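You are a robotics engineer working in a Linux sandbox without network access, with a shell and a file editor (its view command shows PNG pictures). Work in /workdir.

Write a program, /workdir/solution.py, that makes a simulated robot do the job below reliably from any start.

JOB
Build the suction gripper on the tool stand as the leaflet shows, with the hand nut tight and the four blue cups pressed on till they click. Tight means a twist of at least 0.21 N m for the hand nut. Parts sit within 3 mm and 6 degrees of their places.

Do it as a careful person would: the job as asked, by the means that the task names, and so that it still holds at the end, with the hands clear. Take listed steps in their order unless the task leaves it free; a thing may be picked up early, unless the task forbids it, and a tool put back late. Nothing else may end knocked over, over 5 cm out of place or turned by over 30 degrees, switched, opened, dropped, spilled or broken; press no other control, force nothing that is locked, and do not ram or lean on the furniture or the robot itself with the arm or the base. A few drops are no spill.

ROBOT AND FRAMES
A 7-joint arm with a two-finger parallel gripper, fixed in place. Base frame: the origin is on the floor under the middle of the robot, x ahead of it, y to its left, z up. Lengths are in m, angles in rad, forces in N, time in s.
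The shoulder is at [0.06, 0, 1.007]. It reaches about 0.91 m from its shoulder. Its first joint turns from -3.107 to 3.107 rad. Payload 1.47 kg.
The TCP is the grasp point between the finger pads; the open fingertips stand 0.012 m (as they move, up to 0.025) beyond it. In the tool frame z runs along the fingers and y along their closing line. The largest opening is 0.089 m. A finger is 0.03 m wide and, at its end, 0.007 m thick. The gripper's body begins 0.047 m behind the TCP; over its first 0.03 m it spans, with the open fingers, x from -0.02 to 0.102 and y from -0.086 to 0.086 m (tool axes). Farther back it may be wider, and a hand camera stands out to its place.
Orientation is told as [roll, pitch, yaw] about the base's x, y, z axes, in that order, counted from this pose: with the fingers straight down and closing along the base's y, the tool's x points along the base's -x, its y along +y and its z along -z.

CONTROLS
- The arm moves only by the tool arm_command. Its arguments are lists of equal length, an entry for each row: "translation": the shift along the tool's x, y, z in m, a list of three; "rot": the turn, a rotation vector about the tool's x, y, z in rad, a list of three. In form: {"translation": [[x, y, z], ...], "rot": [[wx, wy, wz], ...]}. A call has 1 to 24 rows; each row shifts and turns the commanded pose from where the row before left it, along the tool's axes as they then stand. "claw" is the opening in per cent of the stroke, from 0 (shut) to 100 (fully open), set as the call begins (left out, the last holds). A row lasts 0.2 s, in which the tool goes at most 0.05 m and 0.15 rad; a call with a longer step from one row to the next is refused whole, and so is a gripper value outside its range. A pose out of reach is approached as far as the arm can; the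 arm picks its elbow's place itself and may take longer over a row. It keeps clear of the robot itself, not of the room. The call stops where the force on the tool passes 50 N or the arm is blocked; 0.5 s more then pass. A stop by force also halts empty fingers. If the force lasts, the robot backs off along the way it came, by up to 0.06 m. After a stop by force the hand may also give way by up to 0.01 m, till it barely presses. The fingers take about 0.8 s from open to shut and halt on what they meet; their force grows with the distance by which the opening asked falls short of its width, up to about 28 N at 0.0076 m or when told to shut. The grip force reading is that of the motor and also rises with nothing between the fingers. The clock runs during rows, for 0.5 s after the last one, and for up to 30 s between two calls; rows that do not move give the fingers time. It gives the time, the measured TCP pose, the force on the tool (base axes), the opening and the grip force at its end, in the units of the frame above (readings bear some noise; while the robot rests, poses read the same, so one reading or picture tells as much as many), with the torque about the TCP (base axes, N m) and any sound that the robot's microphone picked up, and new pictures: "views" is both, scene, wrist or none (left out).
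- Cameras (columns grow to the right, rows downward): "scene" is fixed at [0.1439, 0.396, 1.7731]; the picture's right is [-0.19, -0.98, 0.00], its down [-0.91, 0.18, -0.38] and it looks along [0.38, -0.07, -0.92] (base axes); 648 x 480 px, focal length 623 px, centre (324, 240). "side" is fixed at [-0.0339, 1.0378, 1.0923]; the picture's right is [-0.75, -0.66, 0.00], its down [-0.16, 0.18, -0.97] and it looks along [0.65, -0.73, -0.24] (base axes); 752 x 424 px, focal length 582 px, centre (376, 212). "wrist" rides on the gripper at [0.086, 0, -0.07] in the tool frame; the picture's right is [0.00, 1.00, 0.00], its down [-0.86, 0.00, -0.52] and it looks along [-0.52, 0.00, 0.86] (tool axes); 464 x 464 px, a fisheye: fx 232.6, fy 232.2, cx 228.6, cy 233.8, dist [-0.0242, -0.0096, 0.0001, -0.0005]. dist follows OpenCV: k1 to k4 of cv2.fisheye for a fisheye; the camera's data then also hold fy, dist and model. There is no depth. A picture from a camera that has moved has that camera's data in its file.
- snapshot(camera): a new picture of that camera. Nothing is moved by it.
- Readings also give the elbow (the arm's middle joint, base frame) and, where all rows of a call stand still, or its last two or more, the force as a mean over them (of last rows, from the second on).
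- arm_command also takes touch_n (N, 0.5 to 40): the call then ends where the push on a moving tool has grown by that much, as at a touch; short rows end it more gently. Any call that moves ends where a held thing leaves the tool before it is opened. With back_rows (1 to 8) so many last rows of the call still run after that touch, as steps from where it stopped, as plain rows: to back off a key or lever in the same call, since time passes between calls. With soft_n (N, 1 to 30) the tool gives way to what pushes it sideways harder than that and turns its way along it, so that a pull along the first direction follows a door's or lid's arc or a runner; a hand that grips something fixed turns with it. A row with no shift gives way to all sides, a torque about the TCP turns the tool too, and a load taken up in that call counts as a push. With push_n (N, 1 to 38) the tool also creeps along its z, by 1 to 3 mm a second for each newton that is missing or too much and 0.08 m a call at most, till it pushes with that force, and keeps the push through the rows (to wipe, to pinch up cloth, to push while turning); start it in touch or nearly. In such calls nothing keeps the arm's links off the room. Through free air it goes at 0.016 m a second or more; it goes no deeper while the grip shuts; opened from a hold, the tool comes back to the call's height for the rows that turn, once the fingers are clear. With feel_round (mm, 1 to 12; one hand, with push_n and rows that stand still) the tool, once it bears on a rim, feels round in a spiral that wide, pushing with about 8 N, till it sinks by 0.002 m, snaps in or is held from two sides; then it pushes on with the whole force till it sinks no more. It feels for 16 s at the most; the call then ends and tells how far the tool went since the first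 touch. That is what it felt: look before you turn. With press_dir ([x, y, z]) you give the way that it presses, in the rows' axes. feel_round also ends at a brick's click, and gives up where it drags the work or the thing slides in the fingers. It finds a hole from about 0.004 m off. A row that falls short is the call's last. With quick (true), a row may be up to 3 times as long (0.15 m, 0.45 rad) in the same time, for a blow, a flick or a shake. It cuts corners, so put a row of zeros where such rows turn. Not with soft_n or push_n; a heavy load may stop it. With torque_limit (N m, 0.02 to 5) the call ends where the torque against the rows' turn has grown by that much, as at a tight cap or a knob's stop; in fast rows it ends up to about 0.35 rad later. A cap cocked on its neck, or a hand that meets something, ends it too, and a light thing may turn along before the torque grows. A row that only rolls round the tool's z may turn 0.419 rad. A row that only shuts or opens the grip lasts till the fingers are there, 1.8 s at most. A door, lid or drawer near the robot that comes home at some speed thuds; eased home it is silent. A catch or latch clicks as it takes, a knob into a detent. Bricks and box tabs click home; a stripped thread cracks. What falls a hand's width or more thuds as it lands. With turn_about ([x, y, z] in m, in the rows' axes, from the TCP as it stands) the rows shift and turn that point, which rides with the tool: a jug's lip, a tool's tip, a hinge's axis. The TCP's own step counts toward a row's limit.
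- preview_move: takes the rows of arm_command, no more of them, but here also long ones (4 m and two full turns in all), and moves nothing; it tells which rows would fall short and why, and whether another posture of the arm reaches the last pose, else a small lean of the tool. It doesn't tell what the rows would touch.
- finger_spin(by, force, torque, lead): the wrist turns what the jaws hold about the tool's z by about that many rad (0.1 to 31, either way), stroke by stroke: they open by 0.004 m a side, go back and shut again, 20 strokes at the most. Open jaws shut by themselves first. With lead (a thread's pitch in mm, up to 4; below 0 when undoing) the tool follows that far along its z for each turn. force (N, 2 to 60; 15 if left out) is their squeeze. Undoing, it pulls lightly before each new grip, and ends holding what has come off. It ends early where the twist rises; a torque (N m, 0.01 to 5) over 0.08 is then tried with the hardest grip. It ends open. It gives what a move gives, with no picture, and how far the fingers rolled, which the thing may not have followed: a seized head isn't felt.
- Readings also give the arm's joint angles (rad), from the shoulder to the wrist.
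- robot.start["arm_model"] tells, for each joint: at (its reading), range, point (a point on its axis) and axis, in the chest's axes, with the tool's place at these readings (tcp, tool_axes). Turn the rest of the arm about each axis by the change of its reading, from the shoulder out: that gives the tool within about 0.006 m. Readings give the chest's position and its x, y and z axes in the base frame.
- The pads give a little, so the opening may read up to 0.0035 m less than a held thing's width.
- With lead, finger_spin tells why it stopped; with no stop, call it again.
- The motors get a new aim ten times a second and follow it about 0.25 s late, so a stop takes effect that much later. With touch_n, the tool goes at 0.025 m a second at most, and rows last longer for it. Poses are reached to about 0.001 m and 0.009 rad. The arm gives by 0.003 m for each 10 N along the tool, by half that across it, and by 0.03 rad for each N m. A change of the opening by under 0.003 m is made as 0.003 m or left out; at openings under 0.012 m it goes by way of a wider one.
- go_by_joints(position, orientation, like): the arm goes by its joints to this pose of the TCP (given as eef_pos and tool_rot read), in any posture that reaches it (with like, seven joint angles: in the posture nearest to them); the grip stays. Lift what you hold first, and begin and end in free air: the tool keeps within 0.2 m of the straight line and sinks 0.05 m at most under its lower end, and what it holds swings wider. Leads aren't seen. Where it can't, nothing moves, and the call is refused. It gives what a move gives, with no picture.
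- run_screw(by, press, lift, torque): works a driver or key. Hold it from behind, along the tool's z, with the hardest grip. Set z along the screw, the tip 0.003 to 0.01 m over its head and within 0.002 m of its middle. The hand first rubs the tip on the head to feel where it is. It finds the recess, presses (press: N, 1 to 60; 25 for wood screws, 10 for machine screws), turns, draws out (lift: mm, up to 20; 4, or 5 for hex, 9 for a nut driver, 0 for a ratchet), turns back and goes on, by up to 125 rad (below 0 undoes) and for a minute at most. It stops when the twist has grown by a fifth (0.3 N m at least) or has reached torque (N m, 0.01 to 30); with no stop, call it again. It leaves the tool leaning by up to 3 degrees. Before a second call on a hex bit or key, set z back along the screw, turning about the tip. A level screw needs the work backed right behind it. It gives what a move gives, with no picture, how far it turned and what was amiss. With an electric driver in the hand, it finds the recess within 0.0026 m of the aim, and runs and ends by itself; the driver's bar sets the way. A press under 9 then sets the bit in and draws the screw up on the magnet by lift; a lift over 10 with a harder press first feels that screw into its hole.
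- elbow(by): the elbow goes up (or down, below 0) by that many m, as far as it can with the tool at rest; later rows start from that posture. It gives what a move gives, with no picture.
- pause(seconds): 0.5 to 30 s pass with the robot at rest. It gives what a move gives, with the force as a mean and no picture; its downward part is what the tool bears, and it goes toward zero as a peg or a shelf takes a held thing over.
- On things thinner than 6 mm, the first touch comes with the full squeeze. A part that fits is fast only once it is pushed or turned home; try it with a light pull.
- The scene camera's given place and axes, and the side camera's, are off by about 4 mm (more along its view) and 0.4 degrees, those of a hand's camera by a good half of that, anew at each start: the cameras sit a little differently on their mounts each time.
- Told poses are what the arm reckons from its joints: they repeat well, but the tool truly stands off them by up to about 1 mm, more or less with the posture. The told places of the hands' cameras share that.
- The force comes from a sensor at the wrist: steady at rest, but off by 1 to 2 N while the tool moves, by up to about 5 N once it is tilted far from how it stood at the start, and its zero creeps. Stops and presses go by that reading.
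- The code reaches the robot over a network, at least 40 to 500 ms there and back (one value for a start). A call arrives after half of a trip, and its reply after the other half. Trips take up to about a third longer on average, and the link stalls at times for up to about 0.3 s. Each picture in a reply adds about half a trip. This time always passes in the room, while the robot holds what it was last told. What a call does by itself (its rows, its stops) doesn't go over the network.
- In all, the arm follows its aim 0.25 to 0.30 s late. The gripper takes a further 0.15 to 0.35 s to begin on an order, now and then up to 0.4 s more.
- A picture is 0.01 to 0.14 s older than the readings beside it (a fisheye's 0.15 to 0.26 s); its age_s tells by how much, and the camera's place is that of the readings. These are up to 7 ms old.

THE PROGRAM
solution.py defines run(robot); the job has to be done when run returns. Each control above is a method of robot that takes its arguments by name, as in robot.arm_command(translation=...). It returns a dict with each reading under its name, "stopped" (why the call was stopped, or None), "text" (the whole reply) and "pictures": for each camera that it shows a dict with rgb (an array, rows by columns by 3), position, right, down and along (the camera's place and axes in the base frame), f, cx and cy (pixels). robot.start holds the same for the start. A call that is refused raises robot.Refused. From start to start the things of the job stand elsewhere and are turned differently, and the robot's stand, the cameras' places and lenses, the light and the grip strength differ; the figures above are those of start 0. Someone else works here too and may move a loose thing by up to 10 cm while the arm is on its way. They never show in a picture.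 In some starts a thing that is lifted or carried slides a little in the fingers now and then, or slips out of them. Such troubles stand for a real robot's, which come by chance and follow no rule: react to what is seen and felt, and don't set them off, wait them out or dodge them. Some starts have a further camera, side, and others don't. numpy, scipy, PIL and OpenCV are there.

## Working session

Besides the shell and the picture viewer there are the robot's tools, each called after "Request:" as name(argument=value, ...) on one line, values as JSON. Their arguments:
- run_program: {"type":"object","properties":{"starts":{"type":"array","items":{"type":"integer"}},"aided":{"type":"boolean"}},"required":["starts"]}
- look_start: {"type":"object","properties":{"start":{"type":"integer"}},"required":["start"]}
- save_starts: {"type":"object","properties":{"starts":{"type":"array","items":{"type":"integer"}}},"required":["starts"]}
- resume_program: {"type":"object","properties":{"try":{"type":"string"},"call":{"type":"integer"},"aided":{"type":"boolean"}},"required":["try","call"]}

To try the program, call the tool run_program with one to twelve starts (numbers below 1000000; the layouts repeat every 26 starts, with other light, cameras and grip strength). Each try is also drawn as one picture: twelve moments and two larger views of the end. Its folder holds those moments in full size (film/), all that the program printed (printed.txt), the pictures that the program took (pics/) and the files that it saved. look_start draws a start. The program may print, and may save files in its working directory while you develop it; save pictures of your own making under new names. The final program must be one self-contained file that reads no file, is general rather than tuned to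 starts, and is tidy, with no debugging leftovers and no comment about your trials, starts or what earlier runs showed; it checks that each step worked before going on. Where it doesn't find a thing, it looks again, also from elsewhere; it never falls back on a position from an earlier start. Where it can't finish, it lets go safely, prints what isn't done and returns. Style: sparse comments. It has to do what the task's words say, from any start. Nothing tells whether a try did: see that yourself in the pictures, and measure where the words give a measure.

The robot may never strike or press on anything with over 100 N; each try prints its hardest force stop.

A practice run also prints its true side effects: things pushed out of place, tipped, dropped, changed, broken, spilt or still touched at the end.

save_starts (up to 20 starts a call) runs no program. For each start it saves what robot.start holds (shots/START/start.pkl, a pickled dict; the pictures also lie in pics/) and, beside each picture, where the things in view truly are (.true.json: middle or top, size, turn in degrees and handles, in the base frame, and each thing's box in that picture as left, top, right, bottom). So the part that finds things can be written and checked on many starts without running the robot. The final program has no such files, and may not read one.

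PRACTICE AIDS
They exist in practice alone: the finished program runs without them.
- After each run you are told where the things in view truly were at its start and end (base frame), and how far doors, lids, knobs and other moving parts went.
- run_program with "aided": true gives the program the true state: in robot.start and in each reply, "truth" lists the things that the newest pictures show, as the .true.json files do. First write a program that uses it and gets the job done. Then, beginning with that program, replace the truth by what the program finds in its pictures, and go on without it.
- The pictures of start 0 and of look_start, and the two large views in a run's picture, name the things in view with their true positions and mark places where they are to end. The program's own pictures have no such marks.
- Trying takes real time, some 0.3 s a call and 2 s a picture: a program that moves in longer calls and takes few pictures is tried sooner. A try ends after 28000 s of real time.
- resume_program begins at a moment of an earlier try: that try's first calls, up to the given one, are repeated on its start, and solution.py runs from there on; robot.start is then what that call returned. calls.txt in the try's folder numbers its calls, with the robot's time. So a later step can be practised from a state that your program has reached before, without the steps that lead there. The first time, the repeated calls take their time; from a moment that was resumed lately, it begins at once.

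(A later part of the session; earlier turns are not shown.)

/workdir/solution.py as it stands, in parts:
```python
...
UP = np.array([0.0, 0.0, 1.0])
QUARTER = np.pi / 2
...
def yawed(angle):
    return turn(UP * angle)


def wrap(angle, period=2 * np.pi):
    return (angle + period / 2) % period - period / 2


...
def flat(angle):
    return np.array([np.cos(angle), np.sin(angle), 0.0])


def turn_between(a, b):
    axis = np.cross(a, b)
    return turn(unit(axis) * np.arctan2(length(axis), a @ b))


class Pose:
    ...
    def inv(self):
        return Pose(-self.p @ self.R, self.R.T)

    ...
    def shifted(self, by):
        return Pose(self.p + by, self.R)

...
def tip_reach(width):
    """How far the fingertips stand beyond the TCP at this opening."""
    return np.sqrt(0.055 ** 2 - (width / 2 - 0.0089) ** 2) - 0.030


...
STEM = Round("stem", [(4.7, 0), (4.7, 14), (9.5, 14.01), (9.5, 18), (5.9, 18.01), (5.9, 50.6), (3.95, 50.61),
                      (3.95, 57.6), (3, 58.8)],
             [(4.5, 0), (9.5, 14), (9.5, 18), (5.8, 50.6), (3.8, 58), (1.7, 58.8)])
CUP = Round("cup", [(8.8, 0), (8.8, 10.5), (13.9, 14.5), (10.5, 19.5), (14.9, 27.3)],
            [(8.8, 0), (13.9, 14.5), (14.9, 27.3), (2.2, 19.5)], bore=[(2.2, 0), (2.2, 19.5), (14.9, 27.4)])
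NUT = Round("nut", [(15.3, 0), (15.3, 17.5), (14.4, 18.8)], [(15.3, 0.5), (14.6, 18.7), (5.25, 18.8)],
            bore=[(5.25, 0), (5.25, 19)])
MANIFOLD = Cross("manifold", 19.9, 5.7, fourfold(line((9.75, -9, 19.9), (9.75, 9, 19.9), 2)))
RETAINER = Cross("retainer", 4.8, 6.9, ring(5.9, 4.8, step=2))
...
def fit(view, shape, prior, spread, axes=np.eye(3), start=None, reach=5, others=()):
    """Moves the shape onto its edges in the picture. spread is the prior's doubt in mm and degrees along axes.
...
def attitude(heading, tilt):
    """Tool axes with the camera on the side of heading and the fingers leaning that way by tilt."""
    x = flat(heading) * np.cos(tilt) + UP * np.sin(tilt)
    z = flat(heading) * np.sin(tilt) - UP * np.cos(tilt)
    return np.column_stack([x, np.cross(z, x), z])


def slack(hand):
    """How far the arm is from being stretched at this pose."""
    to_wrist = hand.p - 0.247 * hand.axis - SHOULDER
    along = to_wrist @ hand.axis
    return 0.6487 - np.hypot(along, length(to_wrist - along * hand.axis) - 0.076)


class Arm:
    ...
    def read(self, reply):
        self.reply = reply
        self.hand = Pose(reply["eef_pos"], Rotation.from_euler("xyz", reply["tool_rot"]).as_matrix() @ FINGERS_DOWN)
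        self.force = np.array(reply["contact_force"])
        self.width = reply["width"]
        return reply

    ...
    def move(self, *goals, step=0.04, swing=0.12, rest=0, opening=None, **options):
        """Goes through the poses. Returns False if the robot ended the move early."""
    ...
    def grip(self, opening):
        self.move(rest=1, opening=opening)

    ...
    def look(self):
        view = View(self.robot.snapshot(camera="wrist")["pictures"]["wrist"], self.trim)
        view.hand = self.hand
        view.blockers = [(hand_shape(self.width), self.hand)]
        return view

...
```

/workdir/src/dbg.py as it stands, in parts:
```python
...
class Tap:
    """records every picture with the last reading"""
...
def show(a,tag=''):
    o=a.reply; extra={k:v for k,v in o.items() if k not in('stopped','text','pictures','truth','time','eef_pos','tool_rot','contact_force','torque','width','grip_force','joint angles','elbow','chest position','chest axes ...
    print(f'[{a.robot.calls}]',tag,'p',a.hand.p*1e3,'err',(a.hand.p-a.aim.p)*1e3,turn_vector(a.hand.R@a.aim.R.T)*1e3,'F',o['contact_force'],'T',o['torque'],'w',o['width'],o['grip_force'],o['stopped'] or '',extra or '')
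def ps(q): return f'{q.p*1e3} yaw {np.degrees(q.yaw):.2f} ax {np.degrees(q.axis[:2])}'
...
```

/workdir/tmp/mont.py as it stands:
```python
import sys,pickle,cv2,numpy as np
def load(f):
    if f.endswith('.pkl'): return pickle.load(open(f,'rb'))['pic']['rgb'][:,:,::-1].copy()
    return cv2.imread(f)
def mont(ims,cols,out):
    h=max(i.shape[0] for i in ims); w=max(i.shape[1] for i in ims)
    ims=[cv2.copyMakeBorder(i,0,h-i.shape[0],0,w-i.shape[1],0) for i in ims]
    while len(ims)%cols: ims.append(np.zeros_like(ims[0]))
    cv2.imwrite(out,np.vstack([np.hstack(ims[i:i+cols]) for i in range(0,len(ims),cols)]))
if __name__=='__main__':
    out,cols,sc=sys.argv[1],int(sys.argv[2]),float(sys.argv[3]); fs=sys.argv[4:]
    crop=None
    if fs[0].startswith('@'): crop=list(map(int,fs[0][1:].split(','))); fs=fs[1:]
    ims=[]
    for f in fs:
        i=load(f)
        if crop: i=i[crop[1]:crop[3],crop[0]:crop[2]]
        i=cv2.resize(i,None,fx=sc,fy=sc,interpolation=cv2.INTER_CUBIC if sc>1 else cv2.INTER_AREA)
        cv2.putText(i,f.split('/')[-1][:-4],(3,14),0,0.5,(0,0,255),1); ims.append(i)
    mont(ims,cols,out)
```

```bash
cd /workdir; sed -e 's/{"joints allow.*//' runs/005_start0/printed.txt | head -36 | cut -c1-220; cd runs/005_start0; ls *.pkl | tr '\n' ' '; python3 ../../tmp/mont.py ../../tmp/a.png 3 1.3 v010.pkl v027.pkl v032.pkl v038.pkl v041.pkl v044.pkl
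```

```text
[   -1.08    -0.62     0.66    -0.89     2.54     1.34 -1092.92  -389.49] [589.24 350.56 740.4 ] yaw -0.40 ax [0. 0.]
slack 0.07077933034123607
[8] pre p [461.6 588.2 811.2] err [-0.55 -0.78 -0.28] [-0.26  0.97 -1.21] F [-0.3, 0.2, 0.1] T [-0.03, -0.03, -0.02] w 0.0499 0.0  
[506.34 600.4  739.03] yaw 14.90 ax [0.01 0.  ] 0.8345588235294118
[10]  p [461.8 588.1 810. ] err [ 0.33 -0.36 -0.52] [-0.23  0.85  0.52] F [-0.3, 0.1, 0.2] T [-0.01, -0.02, 0.0] w 0.0499 0.0  
[11] x p [461.8 588.1 810.1] err [ 0.03 -0.36 -0.42] [-0.23  0.85  0.52] F [-0.3, 0.1, 0.2] T [-0.01, -0.02, 0.0] w 0.0499 0.0  
[12] x p [461.7 588.1 810.1] err [-0.37 -0.36 -0.42] [-0.23  0.85  0.52] F [-0.3, 0.1, 0.1] T [-0.01, -0.03, 0.0] w 0.0499 0.1  
[13] x p [462.8 587.9 810.2] err [ 0.43 -0.56 -0.32] [-0.23  0.85  0.52] F [-0.5, 0.0, 0.0] T [0.01, -0.06, -0.01] w 0.0499 0.1  
[14] x p [462.7 588.  810.2] err [ 0.03 -0.46 -0.32] [-0.23  0.85  0.52] F [-0.5, 0.1, 0.0] T [0.0, -0.06, -0.01] w 0.0499 0.0  
[15] -x p [462.7 588.  810.2] err [ 0.33 -0.46 -0.32] [-0.23  0.85  0.52] F [-0.5, 0.1, 0.0] T [0.01, -0.05, -0.02] w 0.0499 0.0  
[16] -x p [461.7 588.2 810.3] err [-0.37 -0.26 -0.22] [-0.23  0.85  0.52] F [-0.2, 0.5, -0.1] T [-0.05, -0.02, -0.03] w 0.0499 0.1  
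[17] -x p [461.7 588.2 810.3] err [-0.07 -0.26 -0.22] [-0.23  0.85  0.52] F [-0.1, 0.4, -0.2] T [-0.05, -0.02, -0.03] w 0.0499 0.1  
[18] -x p [461.7 588.2 810.3] err [ 0.23 -0.26 -0.22] [-0.23  0.85  0.52] F [-0.2, 0.5, -0.1] T [-0.05, -0.02, -0.02] w 0.0499 0.1  
[19] yaw p [461.7 588.2 810.3] err [ 0.23 -0.26 -0.22] [-0.23  0.85 -2.48] F [-0.2, 0.5, -0.2] T [-0.05, -0.03, -0.03] w 0.0499 0.1  
[ 0.47 -0.01 -0.39]
[21] yaw p [461.8 588.2 810.4] err [ 0.33 -0.26 -0.12] [1.57 1.35 3.2 ] F [-0.2, 0.5, 0.1] T [-0.06, -0.02, -0.02] w 0.0499 0.0  
[ 0.67 -0.17  8.48]
[23] yaw p [461.7 588.1 810.3] err [ 0.23 -0.36 -0.22] [-0.24  0.85 -0.48] F [-0.1, 0.5, 0.0] T [-0.06, -0.02, -0.02] w 0.0499 0.1  
[ 0.34 -0.48  8.27]
[25] down p [461.6 587.7 770.7] err [ 0.13 -0.76  0.18] [-0.23  0.85 -0.48] F [0.0, 0.4, 0.0] T [-0.04, 0.01, -0.02] w 0.0499 0.0  
[26] grip p [461.5 587.6 770.8] err [ 0.03 -0.86  0.28] [-0.23  0.85 -1.48] F [-0.4, 0.3, 0.6] T [0.09, 0.13, -0.02] w 0.026 28.5  {'mean force': [-0.11, 0.6, 0.09], "joints allow a turn about the tool's z of": [2.618, -
[506.46 599.69 738.47] yaw 14.58 ax [0.31 0.46] 0.8816326530612245
[29] lifted p [461.4 587.4 900.7] err [-0.07 -1.06  0.18] [-3.86 -0.12  1.15] F [0.0, 0.5, -2.6] T [-0.07, 0.14, -0.03] w 0.026 28.0  {'mean force': [-0.12, 0.09, -2.14], "joints allow a turn about the tool's z of": [2.6
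[506.86 599.22 868.67] yaw 14.51 ax [0.08 0.5 ] 0.7107438016528925
[31] over p [542.1 350.5 855.9] err [-0.05 -0.08 -0.36] [-1.49 -2.36 -2.59] F [-0.1, 0.1, -2.8] T [0.01, 0.12, -0.01] w 0.026 27.7  
[589.35 350.33 824.36] yaw -0.38 ax [-0.58  0.02] 0.8410041841004184 | [589.15 349.6  740.52] yaw -0.37 ax [-0.01 -0.01] 0.821917808219178
[33] al p [541.6 349.2 857. ] err [-0.67 -0.63  0.11] [-0.98 -3.35 -3.35] F [0.2, 0.3, -2.9] T [-0.04, 0.15, -0.01] w 0.026 27.8  
[588.69 349.5  825.24] yaw -0.51 ax [ 0.12 -0.13] 0.8333333333333334 | [588.8  350.26 740.83] yaw -0.44 ax [-0.01  0.  ] 0.9041095890410958
[35] al p [542.5 349.9 832.7] err [ 0.2  -0.71  0.33] [ 1.39 -0.98 -4.56] F [0.0, 0.2, -2.7] T [0.0, 0.15, -0.01] w 0.026 28.1  
[589.21 350.04 800.67] yaw -0.43 ax [0.29 0.01] 0.8481012658227848 | [588.86 350.32 740.71] yaw -0.38 ax [0.   0.01] 0.7619047619047619
[37] al p [541.9 350.1 827.7] err [ 0.11 -0.76  0.53] [-0.41 -0.86  5.06] F [0.1, 0.5, -2.5] T [-0.05, 0.16, -0.04] w 0.026 27.9  
[588.61 350.8  795.8 ] yaw 0.01 ax [0.28 0.08]
[39] touch p [542.3 350.2 805.7] err [0. 0. 0.] [0. 0. 0.] F [-0.5, -0.4, -2.2] T [-0.01, 0.1, -0.03] w 0.026 27.6 stopped in row 7: the force on the tool changed by as much as was asked; the commanded pose now lies on t
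time: 44.8
eef_pos: [0.5423, 0.3502, 0.8057]
tool_rot: [0.0, 0.349, -3.134]
v003.pkl v005.pkl v007.pkl v009.pkl v020.pkl v022.pkl v024.pkl v027.pkl v030.pkl v032.pkl v034.pkl v036.pkl v038.pkl v041.pkl v044.pkl Traceback (most recent call last):
  File "/workdir/runs/005_start0/../../tmp/mont.py", line 16, in <module>
    i=load(f)
  File "/workdir/runs/005_start0/../../tmp/mont.py", line 3, in load
    if f.endswith('.pkl'): return pickle.load(open(f,'rb'))['pic']['rgb'][:,:,::-1].copy()
                                              ~~~~^^^^^^^^
FileNotFoundError: [Errno 2] No such file or directory: 'v010.pkl'
```

```bash
cd /workdir/runs/005_start0; python3 ../../tmp/mont.py ../../tmp/a.png 3 1.3 v009.pkl v027.pkl v032.pkl v038.pkl v041.pkl v044.pkl
```

```text
(no output)
```

View /workdir/tmp/a.png

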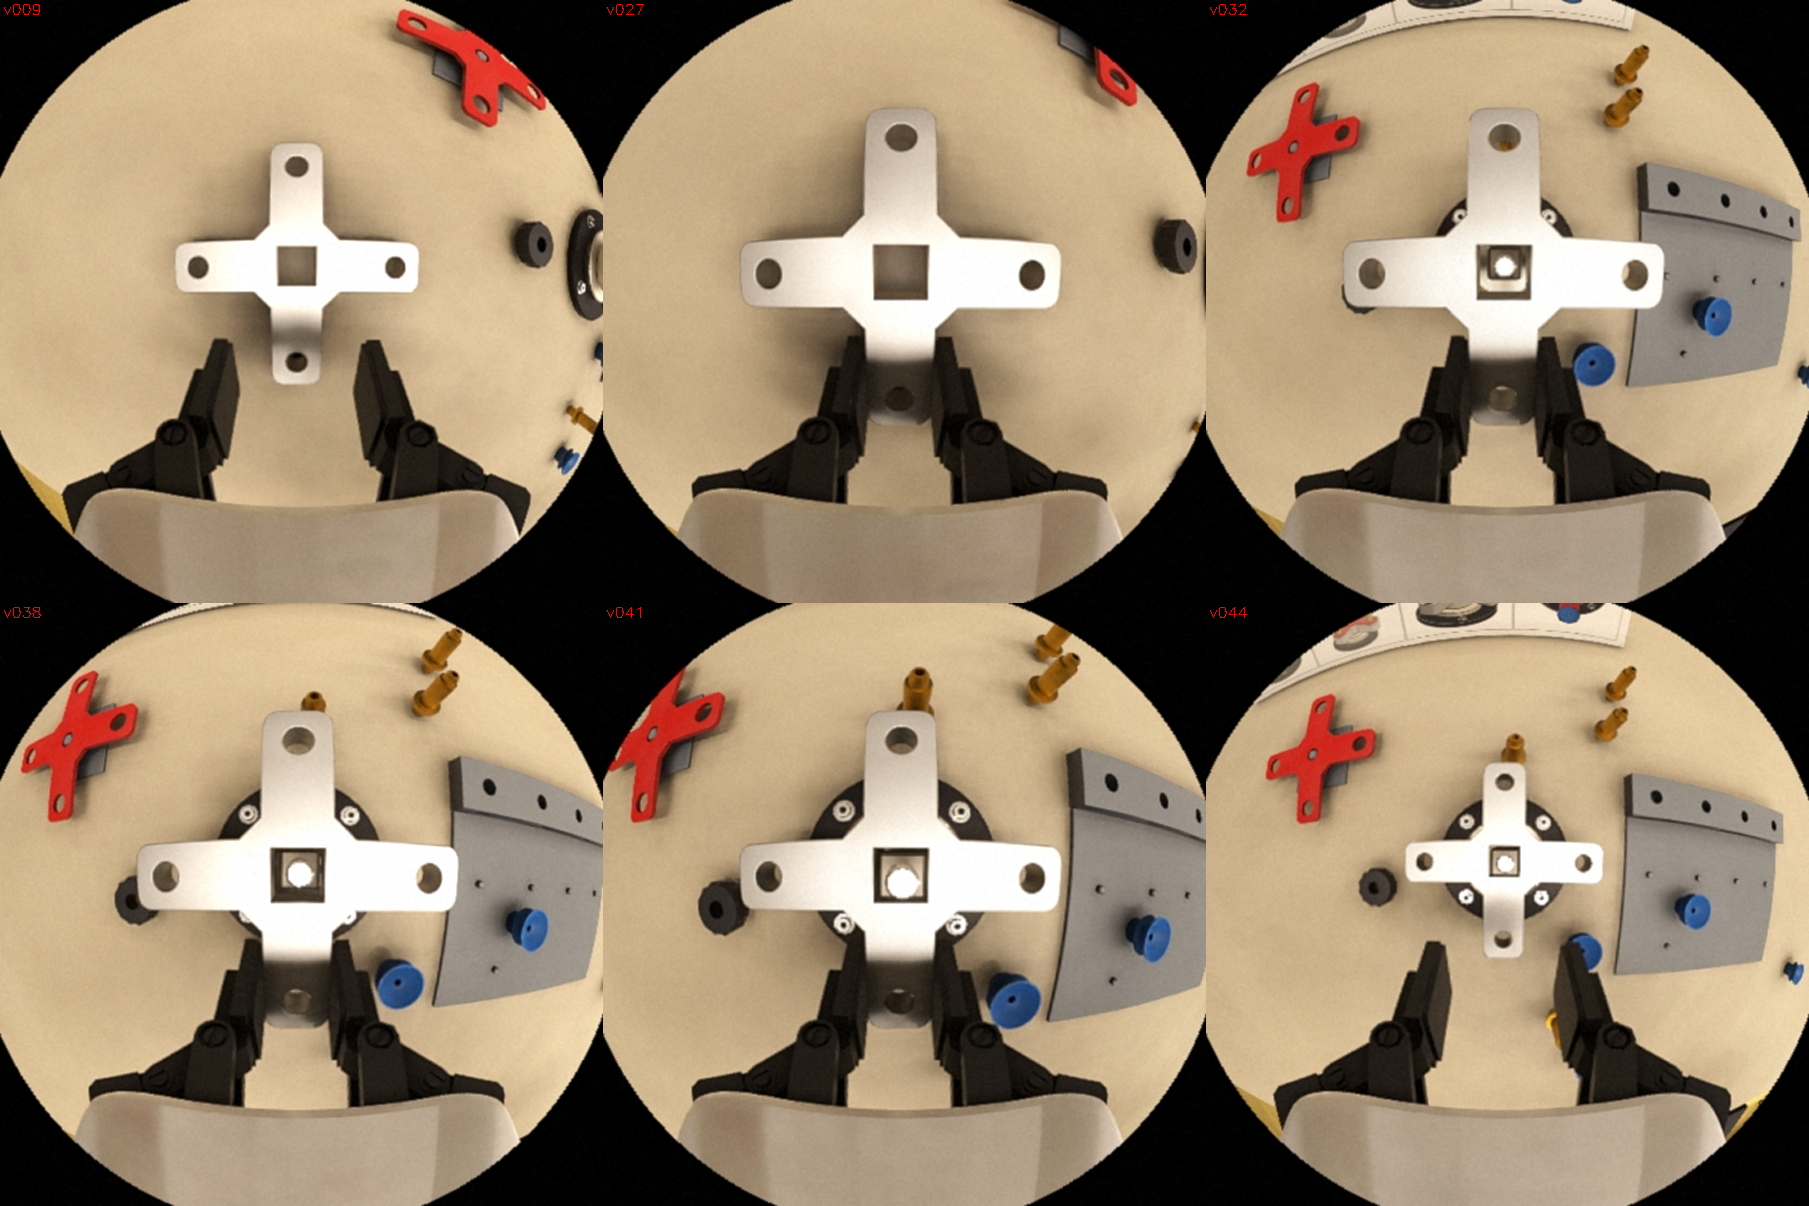

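```bash
cd /workdir; cat > src/e4.py <<'E'
def truth_things(reply):
    out=[]
    for t in reply['truth']:
        sh={'manifold':MANIFOLD,'retainer':RETAINER,'stem':STEM,'cup':CUP,'nut':NUT}.get(t['name'].split()[-1])
        if sh: out.append((sh,Pose([*t['centre'][:2],t['foot_top_z'][0]],yawed(np.radians(t['yaw'])))))
    return out
def pick(a,sh,pose,head,tilt,zg,d,w,opening,gx=0.,off=0.):
    R=attitude(head,tilt); tip=tip_reach(w)
    g=Pose(pose.p+UP*zg-flat(head)*off-R@np.array([gx,0,tip-d]),R); print('slack',slack(g))
    a.move(Pose([*a.aim.p[:2],.92],a.aim.R),Pose([*g.p[:2],.92],R),g.shifted(UP*.05),rest=1,opening=opening); show(a,'pre')
    v=a.look(); m2,ok=fit(v,sh,pose,[5,5,.3,.1,.1,5 if isinstance(sh,Cross) else .01],reach=7); print(ps(m2),ok)
    g=m2*pose.inv()*g
    a.move(g.shifted(UP*.05),g,step=.015,rest=1); show(a,'down')
    a.grip(0); show(a,'grip')
    held=a.hand.inv()*m2
    a.move(a.aim.shifted(UP*.02),step=.01); a.move(Pose([*a.aim.p[:2],.92],a.aim.R),rest=2); show(a,'lifted')
    v=a.look(); m3,ok=fit(v,sh,a.hand*held,[3,3,3,3,3,3]); print('in hand',ps(m3),ok,'exp',ps(a.hand*held))
    return held
def place(a,sh,held,ref,refpose,local,head,tilt,heights,depth,push=6,bias=(0,0,0),others=()):
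    R=attitude(head,tilt); goal=refpose*local
    g=Pose(goal.p-R@held.p,R)
    a.move(Pose([*g.p[:2],.92],R),g.shifted(UP*heights[0]),rest=1); show(a,'over')
    for h in heights[1:]:
        v=a.look(); m3,ok=fit(v,sh,a.hand*held,[1,.7,1,1,3,1],axes=a.hand.R); held=a.hand.inv()*m3
        refpose,ok2=fit(v,ref,refpose,[3,3,.5,.1,.1,3],others=[(sh,m3),*others]); print(ps(m3),round(ok,2),'|',ps(refpose),round(ok2,2))
        goal=refpose*local
        if isinstance(sh,Round): goal=Pose(goal.p,turn_between(m3.axis,UP)@m3.R)
        else: goal=Pose(goal.p,yawed(goal.yaw-wrap(goal.yaw-m3.yaw,QUARTER)*0+QUARTER*np.round((m3.yaw-goal.yaw)/QUARTER)))
        a.move(goal.shifted(UP*h+np.array(bias))*m3.inv()*a.aim,step=.01,rest=1); show(a,'al')
    print('off',((a.hand*held).p-goal.p)*1e3)
    a.move(a.aim.shifted(-UP*(h+depth)),step=.004,touch_n=push); show(a,'touch')
    print('off',((a.hand*held).p-goal.p)*1e3)
    return held,goal
def run(robot):
    a=Arm(Tap(robot)); a.trim=np.array([-1.08e-3,-.62e-3,.66e-3,-.89e-3,2.54e-3,1.34e-3,-1.09,-.39])
    man=Pose([.590,.350,.774])
    for i,(xy,hole,head,bias) in enumerate([((.743,.258),(1,0),.4,(0,0,0)),((.70,.27),(0,1),.4,(.001,0,0)),((.454,.302),(0,-1),.6,(0,.0015,0)),((.67,.344),(-1,0),.2,(0,0,0))]):
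        held=pick(a,STEM,Pose([*xy,.74]),head,.35,.040 if i<3 else .046,.010 if i<3 else .007,.012,.026)
        held,goal=place(a,STEM,held,MANIFOLD,man,Pose([hole[0]*.05,hole[1]*.05,.006]),.55,.35,[.035,.02,.018],.004,bias=bias)
        a.grip(.024); a.move(a.aim.shifted(UP*.06),step=.02,rest=1); show(a,'up')
        v=a.look(); m3,ok=fit(v,STEM,goal,[3,3,3,3,3,3]); print(ps(m3),ok)
E
sed -i 's/^def show(a,tag=.*/def show(a,tag=""):/; s/,.arm_model.)}/,"arm_model","joints allow a turn about the tool\x27s z of") and not k.startswith("stopped")}/; s/o\[.stopped.\] or ..,/(o["stopped"] or "")[:150],/' src/dbg.py; cat src/[a-d]_*.py src/dbg.py src/e4.py > solution.py; python3 -c "import solution"
```

```text
(no output)
```

Request:
resume_program(try="005_start0", call=44, aided=true)

```text
start 0: the program ran to its end; ended at 125 s after 64 calls; force stops 0; side effects: none; picture: runs/006_start0/film.png
truly, at the start (base frame, m): cross manifold middle [0.507, 0.601, 0.75], turned 15.0 degrees; cross retainer middle [0.69, 0.52, 0.758], turned -90.0 degrees; brass stem middle [0.67, 0.344, 0.769], turned 136.0 degrees; brass stem middle [0.743, 0.258, 0.769], turned -3.0 degrees; brass stem middle [0.454, 0.302, 0.769], turned -47.0 degrees; brass stem middle [0.7, 0.27, 0.769], turned 123.0 degrees; suction cup middle [0.52, 0.288, 0.754], turned 115.0 degrees; suction cup middle [0.399, 0.265, 0.754], turned -6.0 degrees; suction cup middle [0.555, 0.188, 0.759], turned -150.0 degrees; suction cup middle [0.471, -0.041, 0.754], turned -88.0 degrees; hand nut middle [0.569, 0.453, 0.749], turned -63.0 degrees
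truly, at the end (base frame, m): cross manifold middle [0.59, 0.35, 0.785], turned -3.0 degrees; cross retainer middle [0.69, 0.52, 0.758], turned -90.0 degrees; brass stem middle [0.54, 0.353, 0.809], turned 156.0 degrees; brass stem middle [0.64, 0.347, 0.809], turned 7.0 degrees; brass stem middle [0.587, 0.3, 0.809], turned -49.0 degrees; brass stem middle [0.592, 0.4, 0.809], turned 132.0 degrees; suction cup middle [0.52, 0.288, 0.754], turned 115.0 degrees; suction cup middle [0.399, 0.265, 0.754], turned -6.0 degrees; suction cup middle [0.555, 0.188, 0.759], turned -150.0 degrees; suction cup middle [0.471, -0.041, 0.754], turned -88.0 degrees; hand nut middle [0.569, 0.453, 0.749], turned -63.0 degrees; leaflet middle [0.904, 0.449, 0.873], turned -88.0 degrees
] F [-0.2, 0.1, -0.6] T [0.0, -0.02, -0.01] w 0.0121 28.0  
off [ 0.09  2.16 18.18]
[45] touch p [583.6 299.  848.3] err [0. 0. 0.] [0. 0. 0.] F [-0.5, -0.1, 2.4] T [0.04, -0.04, -0.01] w 0.0121 27.8 stopped in row 4: the force on the tool changed by as much as was asked; the commanded pose now lies on the row's line, as far along as the tool got 
off [ 0.36  2.08 15.81]
[47] up p [582.8 298.5 906.5] err [-0.8 -0.5 -1.8] [0. 0. 0.] F [-0.1, 0.1, -0.3] T [-0.01, -0.02, -0.02] w 0.0245 0.1  
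[588.93 301.15 775.13] yaw -3.23 ax [0.43 0.22] 0.8611111111111112
slack 0.10612205592404156
[49] pre p [663.  342.8 851.2] err [-0.98  0.02 -1.64] [ 0.2  -0.98  2.59] F [-0.1, 0.1, 0.0] T [0.01, 0.0, -0.01] w 0.0245 0.2  
[668.64 344.49 739.97] yaw 0.00 ax [ 0.01 -0.  ] 0.8129496402877698
[51] down p [665.9 343.3 807.8] err [3.28 0.03 5.  ] [  7.1  -11.97  -2.66] F [4.9, 0.7, 5.8] T [0.11, -0.02, -0.09] w 0.0245 0.0  
[52] grip p [664.9 345.8 807.8] err [2.28 2.53 5.  ] [  8.94 -11.61  -1.97] F [4.1, 3.5, 5.4] T [0.07, -0.09, -0.1] w 0.0121 28.2  {'mean force': [4.59, 2.9, 5.38]}
[54] lifted p [661.4 343.3 918.4] err [-1.22  0.03 -1.6 ] [ 0.15 -1.13 -1.41] F [0.0, 0.2, -0.6] T [-0.01, 0.0, -0.02] w 0.0121 28.3  {'mean force': [-0.19, 0.2, -0.33]}
in hand [663.62 341.64 850.39] yaw 0.21 ax [-0.2   2.63] 0.5675675675675675 exp [664.43 341.4  850.54] yaw 0.03 ax [0.61 0.5 ]
[56] over p [535.2 350.  881.5] err [-1.36 -0.78 -1.36] [2.44 5.01 0.3 ] F [-0.2, 0.2, -0.4] T [-0.01, -0.01, -0.02] w 0.0121 27.9  
[537.27 350.76 813.79] yaw 20.18 ax [0.3  0.61] 0.54 | [589.13 350.24 773.81] yaw -3.10 ax [-0. -0.] 0.74
[58] al p [537.2 351.7 867.6] err [-0.94 -0.52 -1.26] [ 1.13 -1.55 -1.97] F [0.2, 0.3, -0.4] T [-0.01, 0.04, 0.0] w 0.0121 28.2  
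[539.96 352.21 800.  ] yaw 20.05 ax [-1.06  1.42] 0.52 | [588.51 349.86 773.77] yaw -3.02 ax [-0.   -0.01] 0.75
[60] al p [537.1 350.8 865.5] err [-0.93  0.01 -1.13] [-2.68 -0.37 -1.44] F [0.0, 0.4, -0.2] T [-0.05, 0.01, -0.02] w 0.0121 28.0  
off [-0.05  0.24 18.12]
[61] touch p [537.8 351.3 848.4] err [0. 0. 0.] [0. 0. 0.] F [-0.3, -0.2, 0.5] T [0.0, 0.0, -0.01] w 0.0121 27.7 stopped in row 6: the force on the tool changed by as much as was asked; the commanded pose now lies on the row's line, as far along as the tool got 
off [0.79 0.9  1.02]
[63] up p [537.3 350.9 907.7] err [-0.5 -0.4 -0.7] [ 2.5   4.97 -0.25] F [-0.4, 0.4, -0.1] T [-0.05, -0.05, -0.04] w 0.0236 0.1  
[538.25 353.08 775.36] yaw 20.07 ax [-1.02 -0.44] 0.8723404255319149
```

```bash
cd /workdir; head -52 runs/006_start0/printed.txt | cut -c1-170 | grep -v -e slack -e over -e lifted -e ' pre ' ; cd runs/006_start0; ls *.pkl | tr '\n' ' '; python3 ../../tmp/mont.py ../../tmp/a.png 4 2 @110,130,350,390 v002.pkl v007.pkl v009.pkl v011.pkl v043.pkl v048.pkl v059.pkl v064.pkl
```

```text
[741.42 258.06 739.94] yaw -0.00 ax [ 0.   -0.01] 0.7697841726618705
[3] down p [736.6 255.5 794.3] err [-0.1  -0.55  0.34] [-2.08 -5.14 -6.79] F [-0.1, -0.1, 0.1] T [0.04, 0.0, 0.0] w 0.0257 0.0  
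[4] grip p [736.5 255.6 794.1] err [-0.2  -0.45  0.14] [-2.08 -5.14 -6.79] F [-0.2, 0.1, 0.1] T [0.02, -0.01, -0.01] w 0.0121 27.8  {'mean force': [-0.16, 0.01, 0.05]}
in hand [740.48 255.93 867.31] yaw 0.12 ax [0.79 2.37] 0.59375 exp [741.14 257.33 866.65] yaw 0.08 ax [-0.03 -0.08]
[640.17 349.35 815.22] yaw 8.85 ax [-0.04  0.64] 0.5 | [589.22 351.07 773.83] yaw -0.05 ax [-0.01  0.01] 0.82
[10] al p [634.8 347.1 854. ] err [-0.11 -0.72  0.23] [ 1.98 -4.32 -3.96] F [-0.2, 0.0, -0.2] T [0.02, -0.01, -0.01] w 0.0121 27.9  
[640.44 351.49 799.97] yaw 8.70 ax [-2.91 -0.94] 0.58 | [589.16 351.01 773.66] yaw -0.03 ax [-0.02  0.02] 0.85
[12] al p [637.2 348.2 852.2] err [ 0.83 -0.    0.46] [ 5.56 -1.   -3.22] F [0.1, 0.0, -0.6] T [0.02, 0.03, -0.01] w 0.0121 28.2  
off [ 0.74  0.92 18.22]
[13] touch p [637.4 348.1 833.4] err [ 1.03 -0.1   3.66] [ 7.62 -4.43 -3.21] F [-0.6, -0.2, 3.4] T [0.0, 0.01, -0.01] w 0.0121 27.7  
off [ 1.13  0.93 -0.56]
[15] up p [637.1 347.9 890.2] err [ 0.73 -0.3   0.46] [-1.19 -2.72 -4.32] F [0.0, 0.4, 0.0] T [-0.04, 0.0, -0.03] w 0.0236 0.1  
[638.15 351.49 777.3 ] yaw 8.71 ax [-1.09 -0.79] 0.8695652173913043
[697.98 270.77 739.94] yaw 0.00 ax [-0.01  0.02] 0.7536231884057971
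[19] down p [693.9 267.9 795.5] err [ 0.64 -0.9   1.54] [-1.97 -4.06  0.22] F [-0.1, 0.1, -0.2] T [0.01, 0.0, -0.01] w 0.0267 0.1  
[20] grip p [693.7 268.  794.1] err [ 0.44 -0.8   0.14] [-1.97 -4.06  0.22] F [-0.3, 0.1, 0.0] T [-0.01, -0.03, -0.02] w 0.0115 28.0  {'mean force': [-0.23, 0.14, -0.03]}
in hand [696.5  269.52 867.64] yaw 0.11 ax [1.06 1.76] 0.42592592592592593 exp [697.68 270.98 867.24] yaw 0.11 ax [-0.01  0.02]
[590.75 399.78 815.86] yaw 8.16 ax [-0.43  0.26] 0.53 | [588.13 350.75 773.77] yaw -0.07 ax [-0.01 -0.01] 0.8
[26] al p [586.2 396.7 853.5] err [ 0.93 -0.56  0.4 ] [-0.42 -1.5  -7.02] F [-0.3, 0.3, -0.5] T [-0.02, -0.03, -0.03] w 0.0115 28.3  
[589.82 399.93 799.32] yaw 8.19 ax [-0.22  0.87] 0.63 | [588.   350.69 773.71] yaw -0.14 ax [-0.03 -0.01] 0.75
[28] al p [585.6 397.4 852.3] err [0.82 0.2  0.82] [-0.91  1.19 -6.22] F [-0.3, 0.0, -0.7] T [0.02, -0.04, -0.01] w 0.0115 27.3  
off [ 0.75  0.74 18.43]
[29] touch p [586.4 396.8 834.3] err [0. 0. 0.] [0. 0. 0.] F [-0.5, -0.1, 0.1] T [-0.01, -0.03, -0.01] w 0.0115 28.3 stopped in row 6: the force on the tool changed by as
off [1.76 0.21 0.45]
[31] up p [585.6 396.1 894. ] err [-0.8 -0.7 -0.3] [0.81 0.48 0.35] F [-0.1, 0.2, -0.4] T [0.0, -0.01, -0.02] w 0.0236 0.0  
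[589.47 401.34 776.35] yaw 8.41 ax [-1.39 -0.16] 0.855072463768116
[452.72 302.83 739.99] yaw 0.00 ax [-0.01  0.  ] 0.7785714285714286
[35] down p [448.  299.  793.6] err [-0.48 -0.95 -0.41] [ 1.18 -1.41  5.59] F [0.0, 0.4, -0.1] T [-0.04, 0.0, -0.01] w 0.0264 0.0  
[36] grip p [448.  298.9 793.7] err [-0.48 -1.05 -0.31] [ 1.18 -1.41  5.59] F [0.1, 0.2, 0.1] T [-0.04, -0.01, -0.01] w 0.0121 28.2  {'mean force': [0.04, 0.32, -0.04]}
in hand [450.63 302.32 865.84] yaw 0.09 ax [1.1  1.38] 0.5342465753424658 exp [451.95 303.17 866.6 ] yaw 0.11 ax [-0.06 -0.03]
[588.92 298.94 815.19] yaw -3.03 ax [-0.27  1.12] 0.41 | [588.7  351.18 773.34] yaw -1.67 ax [-0.04  0.01] 0.76
[42] al p [583.2 298.5 852.5] err [-0.53 -0.6  -0.33] [-0.21 -2.23  1.16] F [-0.3, 0.2, -0.5] T [-0.02, -0.03, -0.03] w 0.0121 27.7  
[586.89 302.42 799.26] yaw -3.11 ax [0.19 0.19] 0.48 | [588.55 351.04 773.26] yaw -1.65 ax [-0.06  0.02] 0.76
[44] al p [583.5 299.3 850.7] err [-0.27  0.23 -0.12] [-3.48  1.01  1.15] F [-0.2, 0.1, -0.6] T [0.0, -0.02, -0.01] w 0.0121 28.0  
off [ 0.09  2.16 18.18]
[45] touch p [583.6 299.  848.3] err [0. 0. 0.] [0. 0. 0.] F [-0.5, -0.1, 2.4] T [0.04, -0.04, -0.01] w 0.0121 27.8 stopped in row 4: the force on the tool changed by as 
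off [ 0.36  2.08 15.81]
[47] up p [582.8 298.5 906.5] err [-0.8 -0.5 -1.8] [0. 0. 0.] F [-0.1, 0.1, -0.3] T [-0.01, -0.02, -0.02] w 0.0245 0.1  
[588.93 301.15 775.13] yaw -3.23 ax [0.43 0.22] 0.8611111111111112
v002.pkl v007.pkl v009.pkl v011.pkl v016.pkl v018.pkl v023.pkl v025.pkl v027.pkl v032.pkl v034.pkl v039.pkl v041.pkl v043.pkl v048.pkl v050.pkl v055.pkl v057.pkl v059.pkl v064.pkl 
```

View /workdir/tmp/a.png

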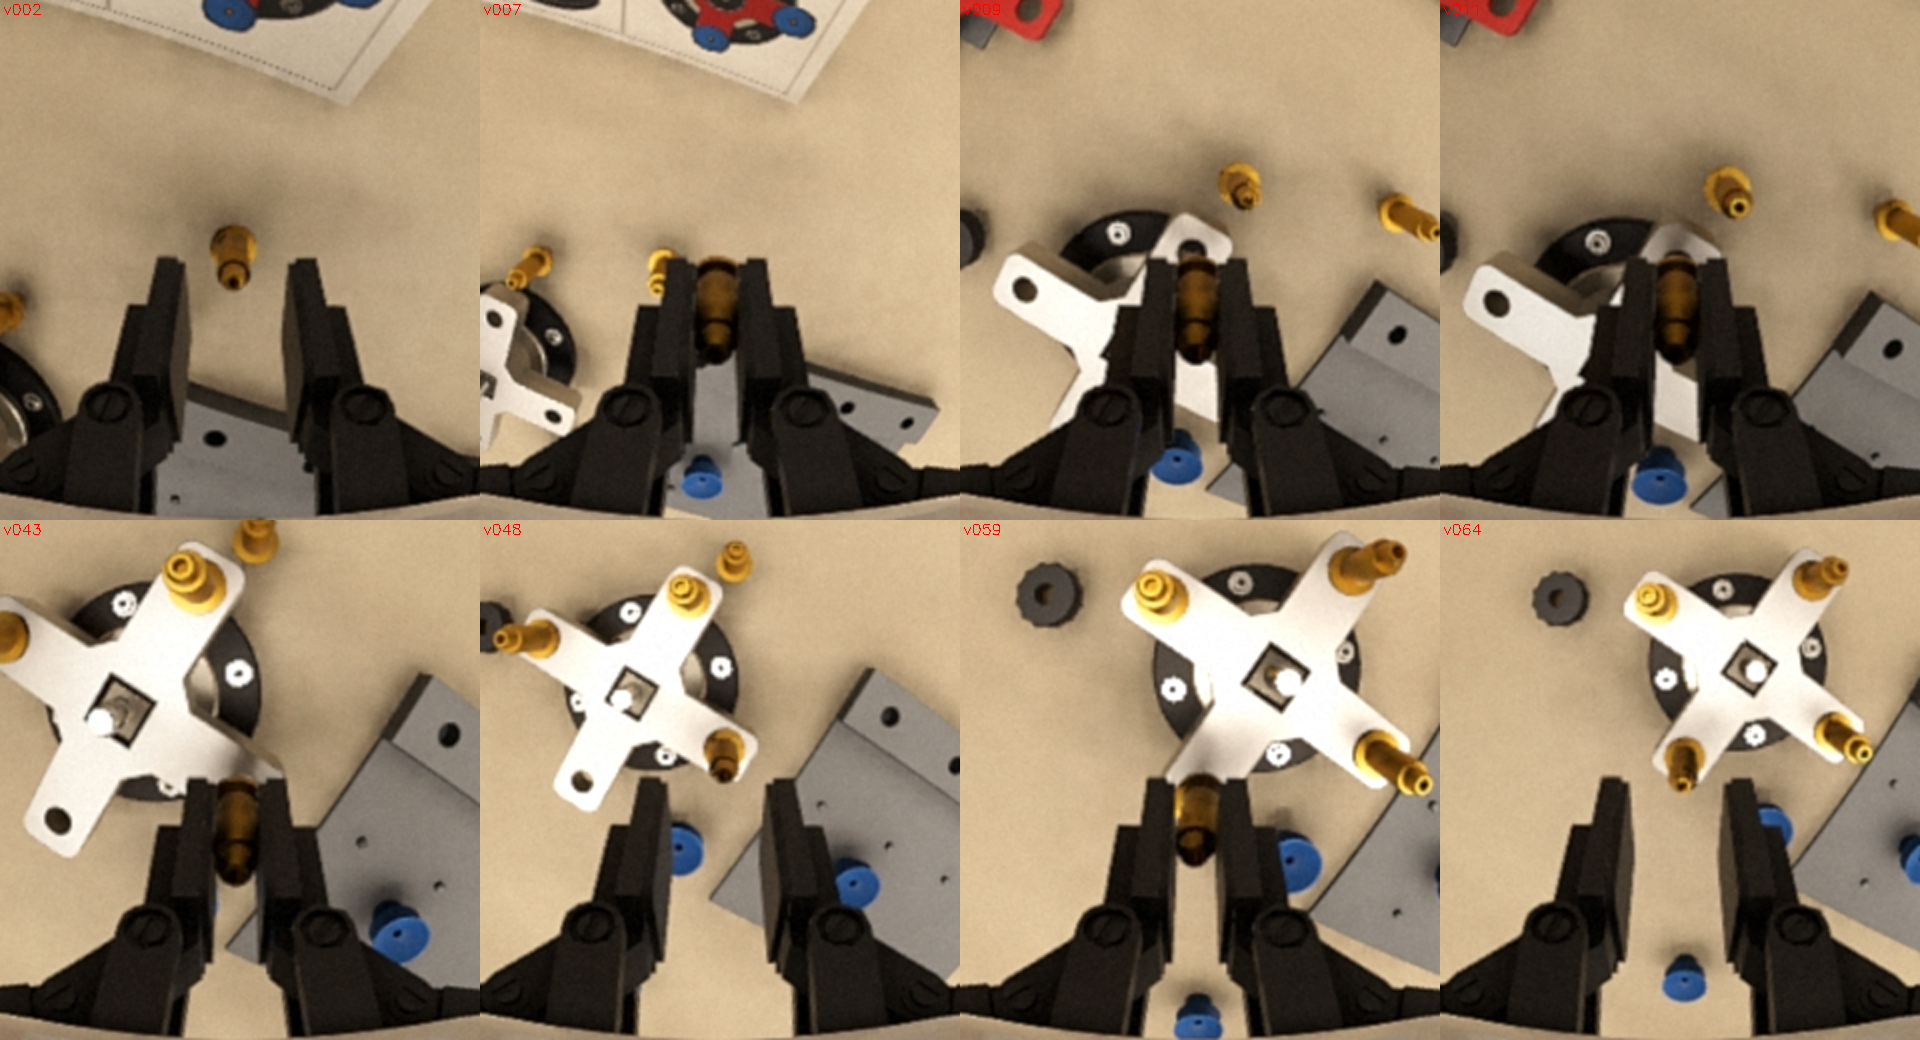

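```bash
cd /workdir; python3 - <<'E'
s=open('src/e4.py').read()
open('src/e4lib.py','w').write(s[:s.index('def run(')])
E
cat > src/e5.py <<'E'
def run(robot):
    a=Arm(Tap(robot)); a.trim=np.array([-1.08e-3,-.62e-3,.66e-3,-.89e-3,2.54e-3,1.34e-3,-1.09,-.39])
    man=Pose([.589,.350,.774],yawed(-.053))
    ret=Pose([.69,.519,.756],yawed(-.01))
    for t in np.arange(.2,.8,.05):
        R=attitude(0,t); s=slack(Pose(ret.p+[-.05,0,.09]-R@np.array([-.015,0,.025]),R))
        if s>.012: break
    print('tilt',t)
    held=pick(a,RETAINER,ret,0,t,-.0035,0,.026,.04,gx=-.015,off=.05)
    stems=[(STEM,man*Pose(flat(k*QUARTER)*.05+UP*.006)) for k in range(4)]
    held,goal=place(a,RETAINER,held,MANIFOLD,man,Pose([0,0,.024]),-.053,t,[.06,.047,.044],.002,others=stems)
    v=a.look(); m3,ok=fit(v,RETAINER,a.hand*held,[3,3,3,3,3,3],others=stems); print(ps(m3),ok)
    a.grip(.04); a.move(a.aim.shifted(UP*.07),step=.02,rest=1); show(a,'up')
    v=a.look(); ret,ok=fit(v,RETAINER,goal,[3,3,3,3,3,3],others=stems); print(ps(ret),ok)
    held=pick(a,NUT,Pose([.569,.453,.74]),1.5,0,.004,0,.031,.044)
    held,goal=place(a,NUT,held,RETAINER,ret,Pose([0,0,.019]),.78,0,[.03,.01,.005],.005,others=stems)
    a.look()
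    print(a.robot.finger_spin(by=6.0,force=15,torque=0.3,lead=1.5)['text'])
    a.read(a.robot.pause(seconds=.5)); a.aim=a.hand; show(a); a.look()
E
cat src/[a-d]_*.py src/dbg.py src/e4lib.py src/e5.py > solution.py; python3 -c "import solution"; tail -3 runs/006_start0/calls.txt
```

```text
106 122.6 s arm_command
107 124.3 s arm_command
108 124.4 s snapshot
```

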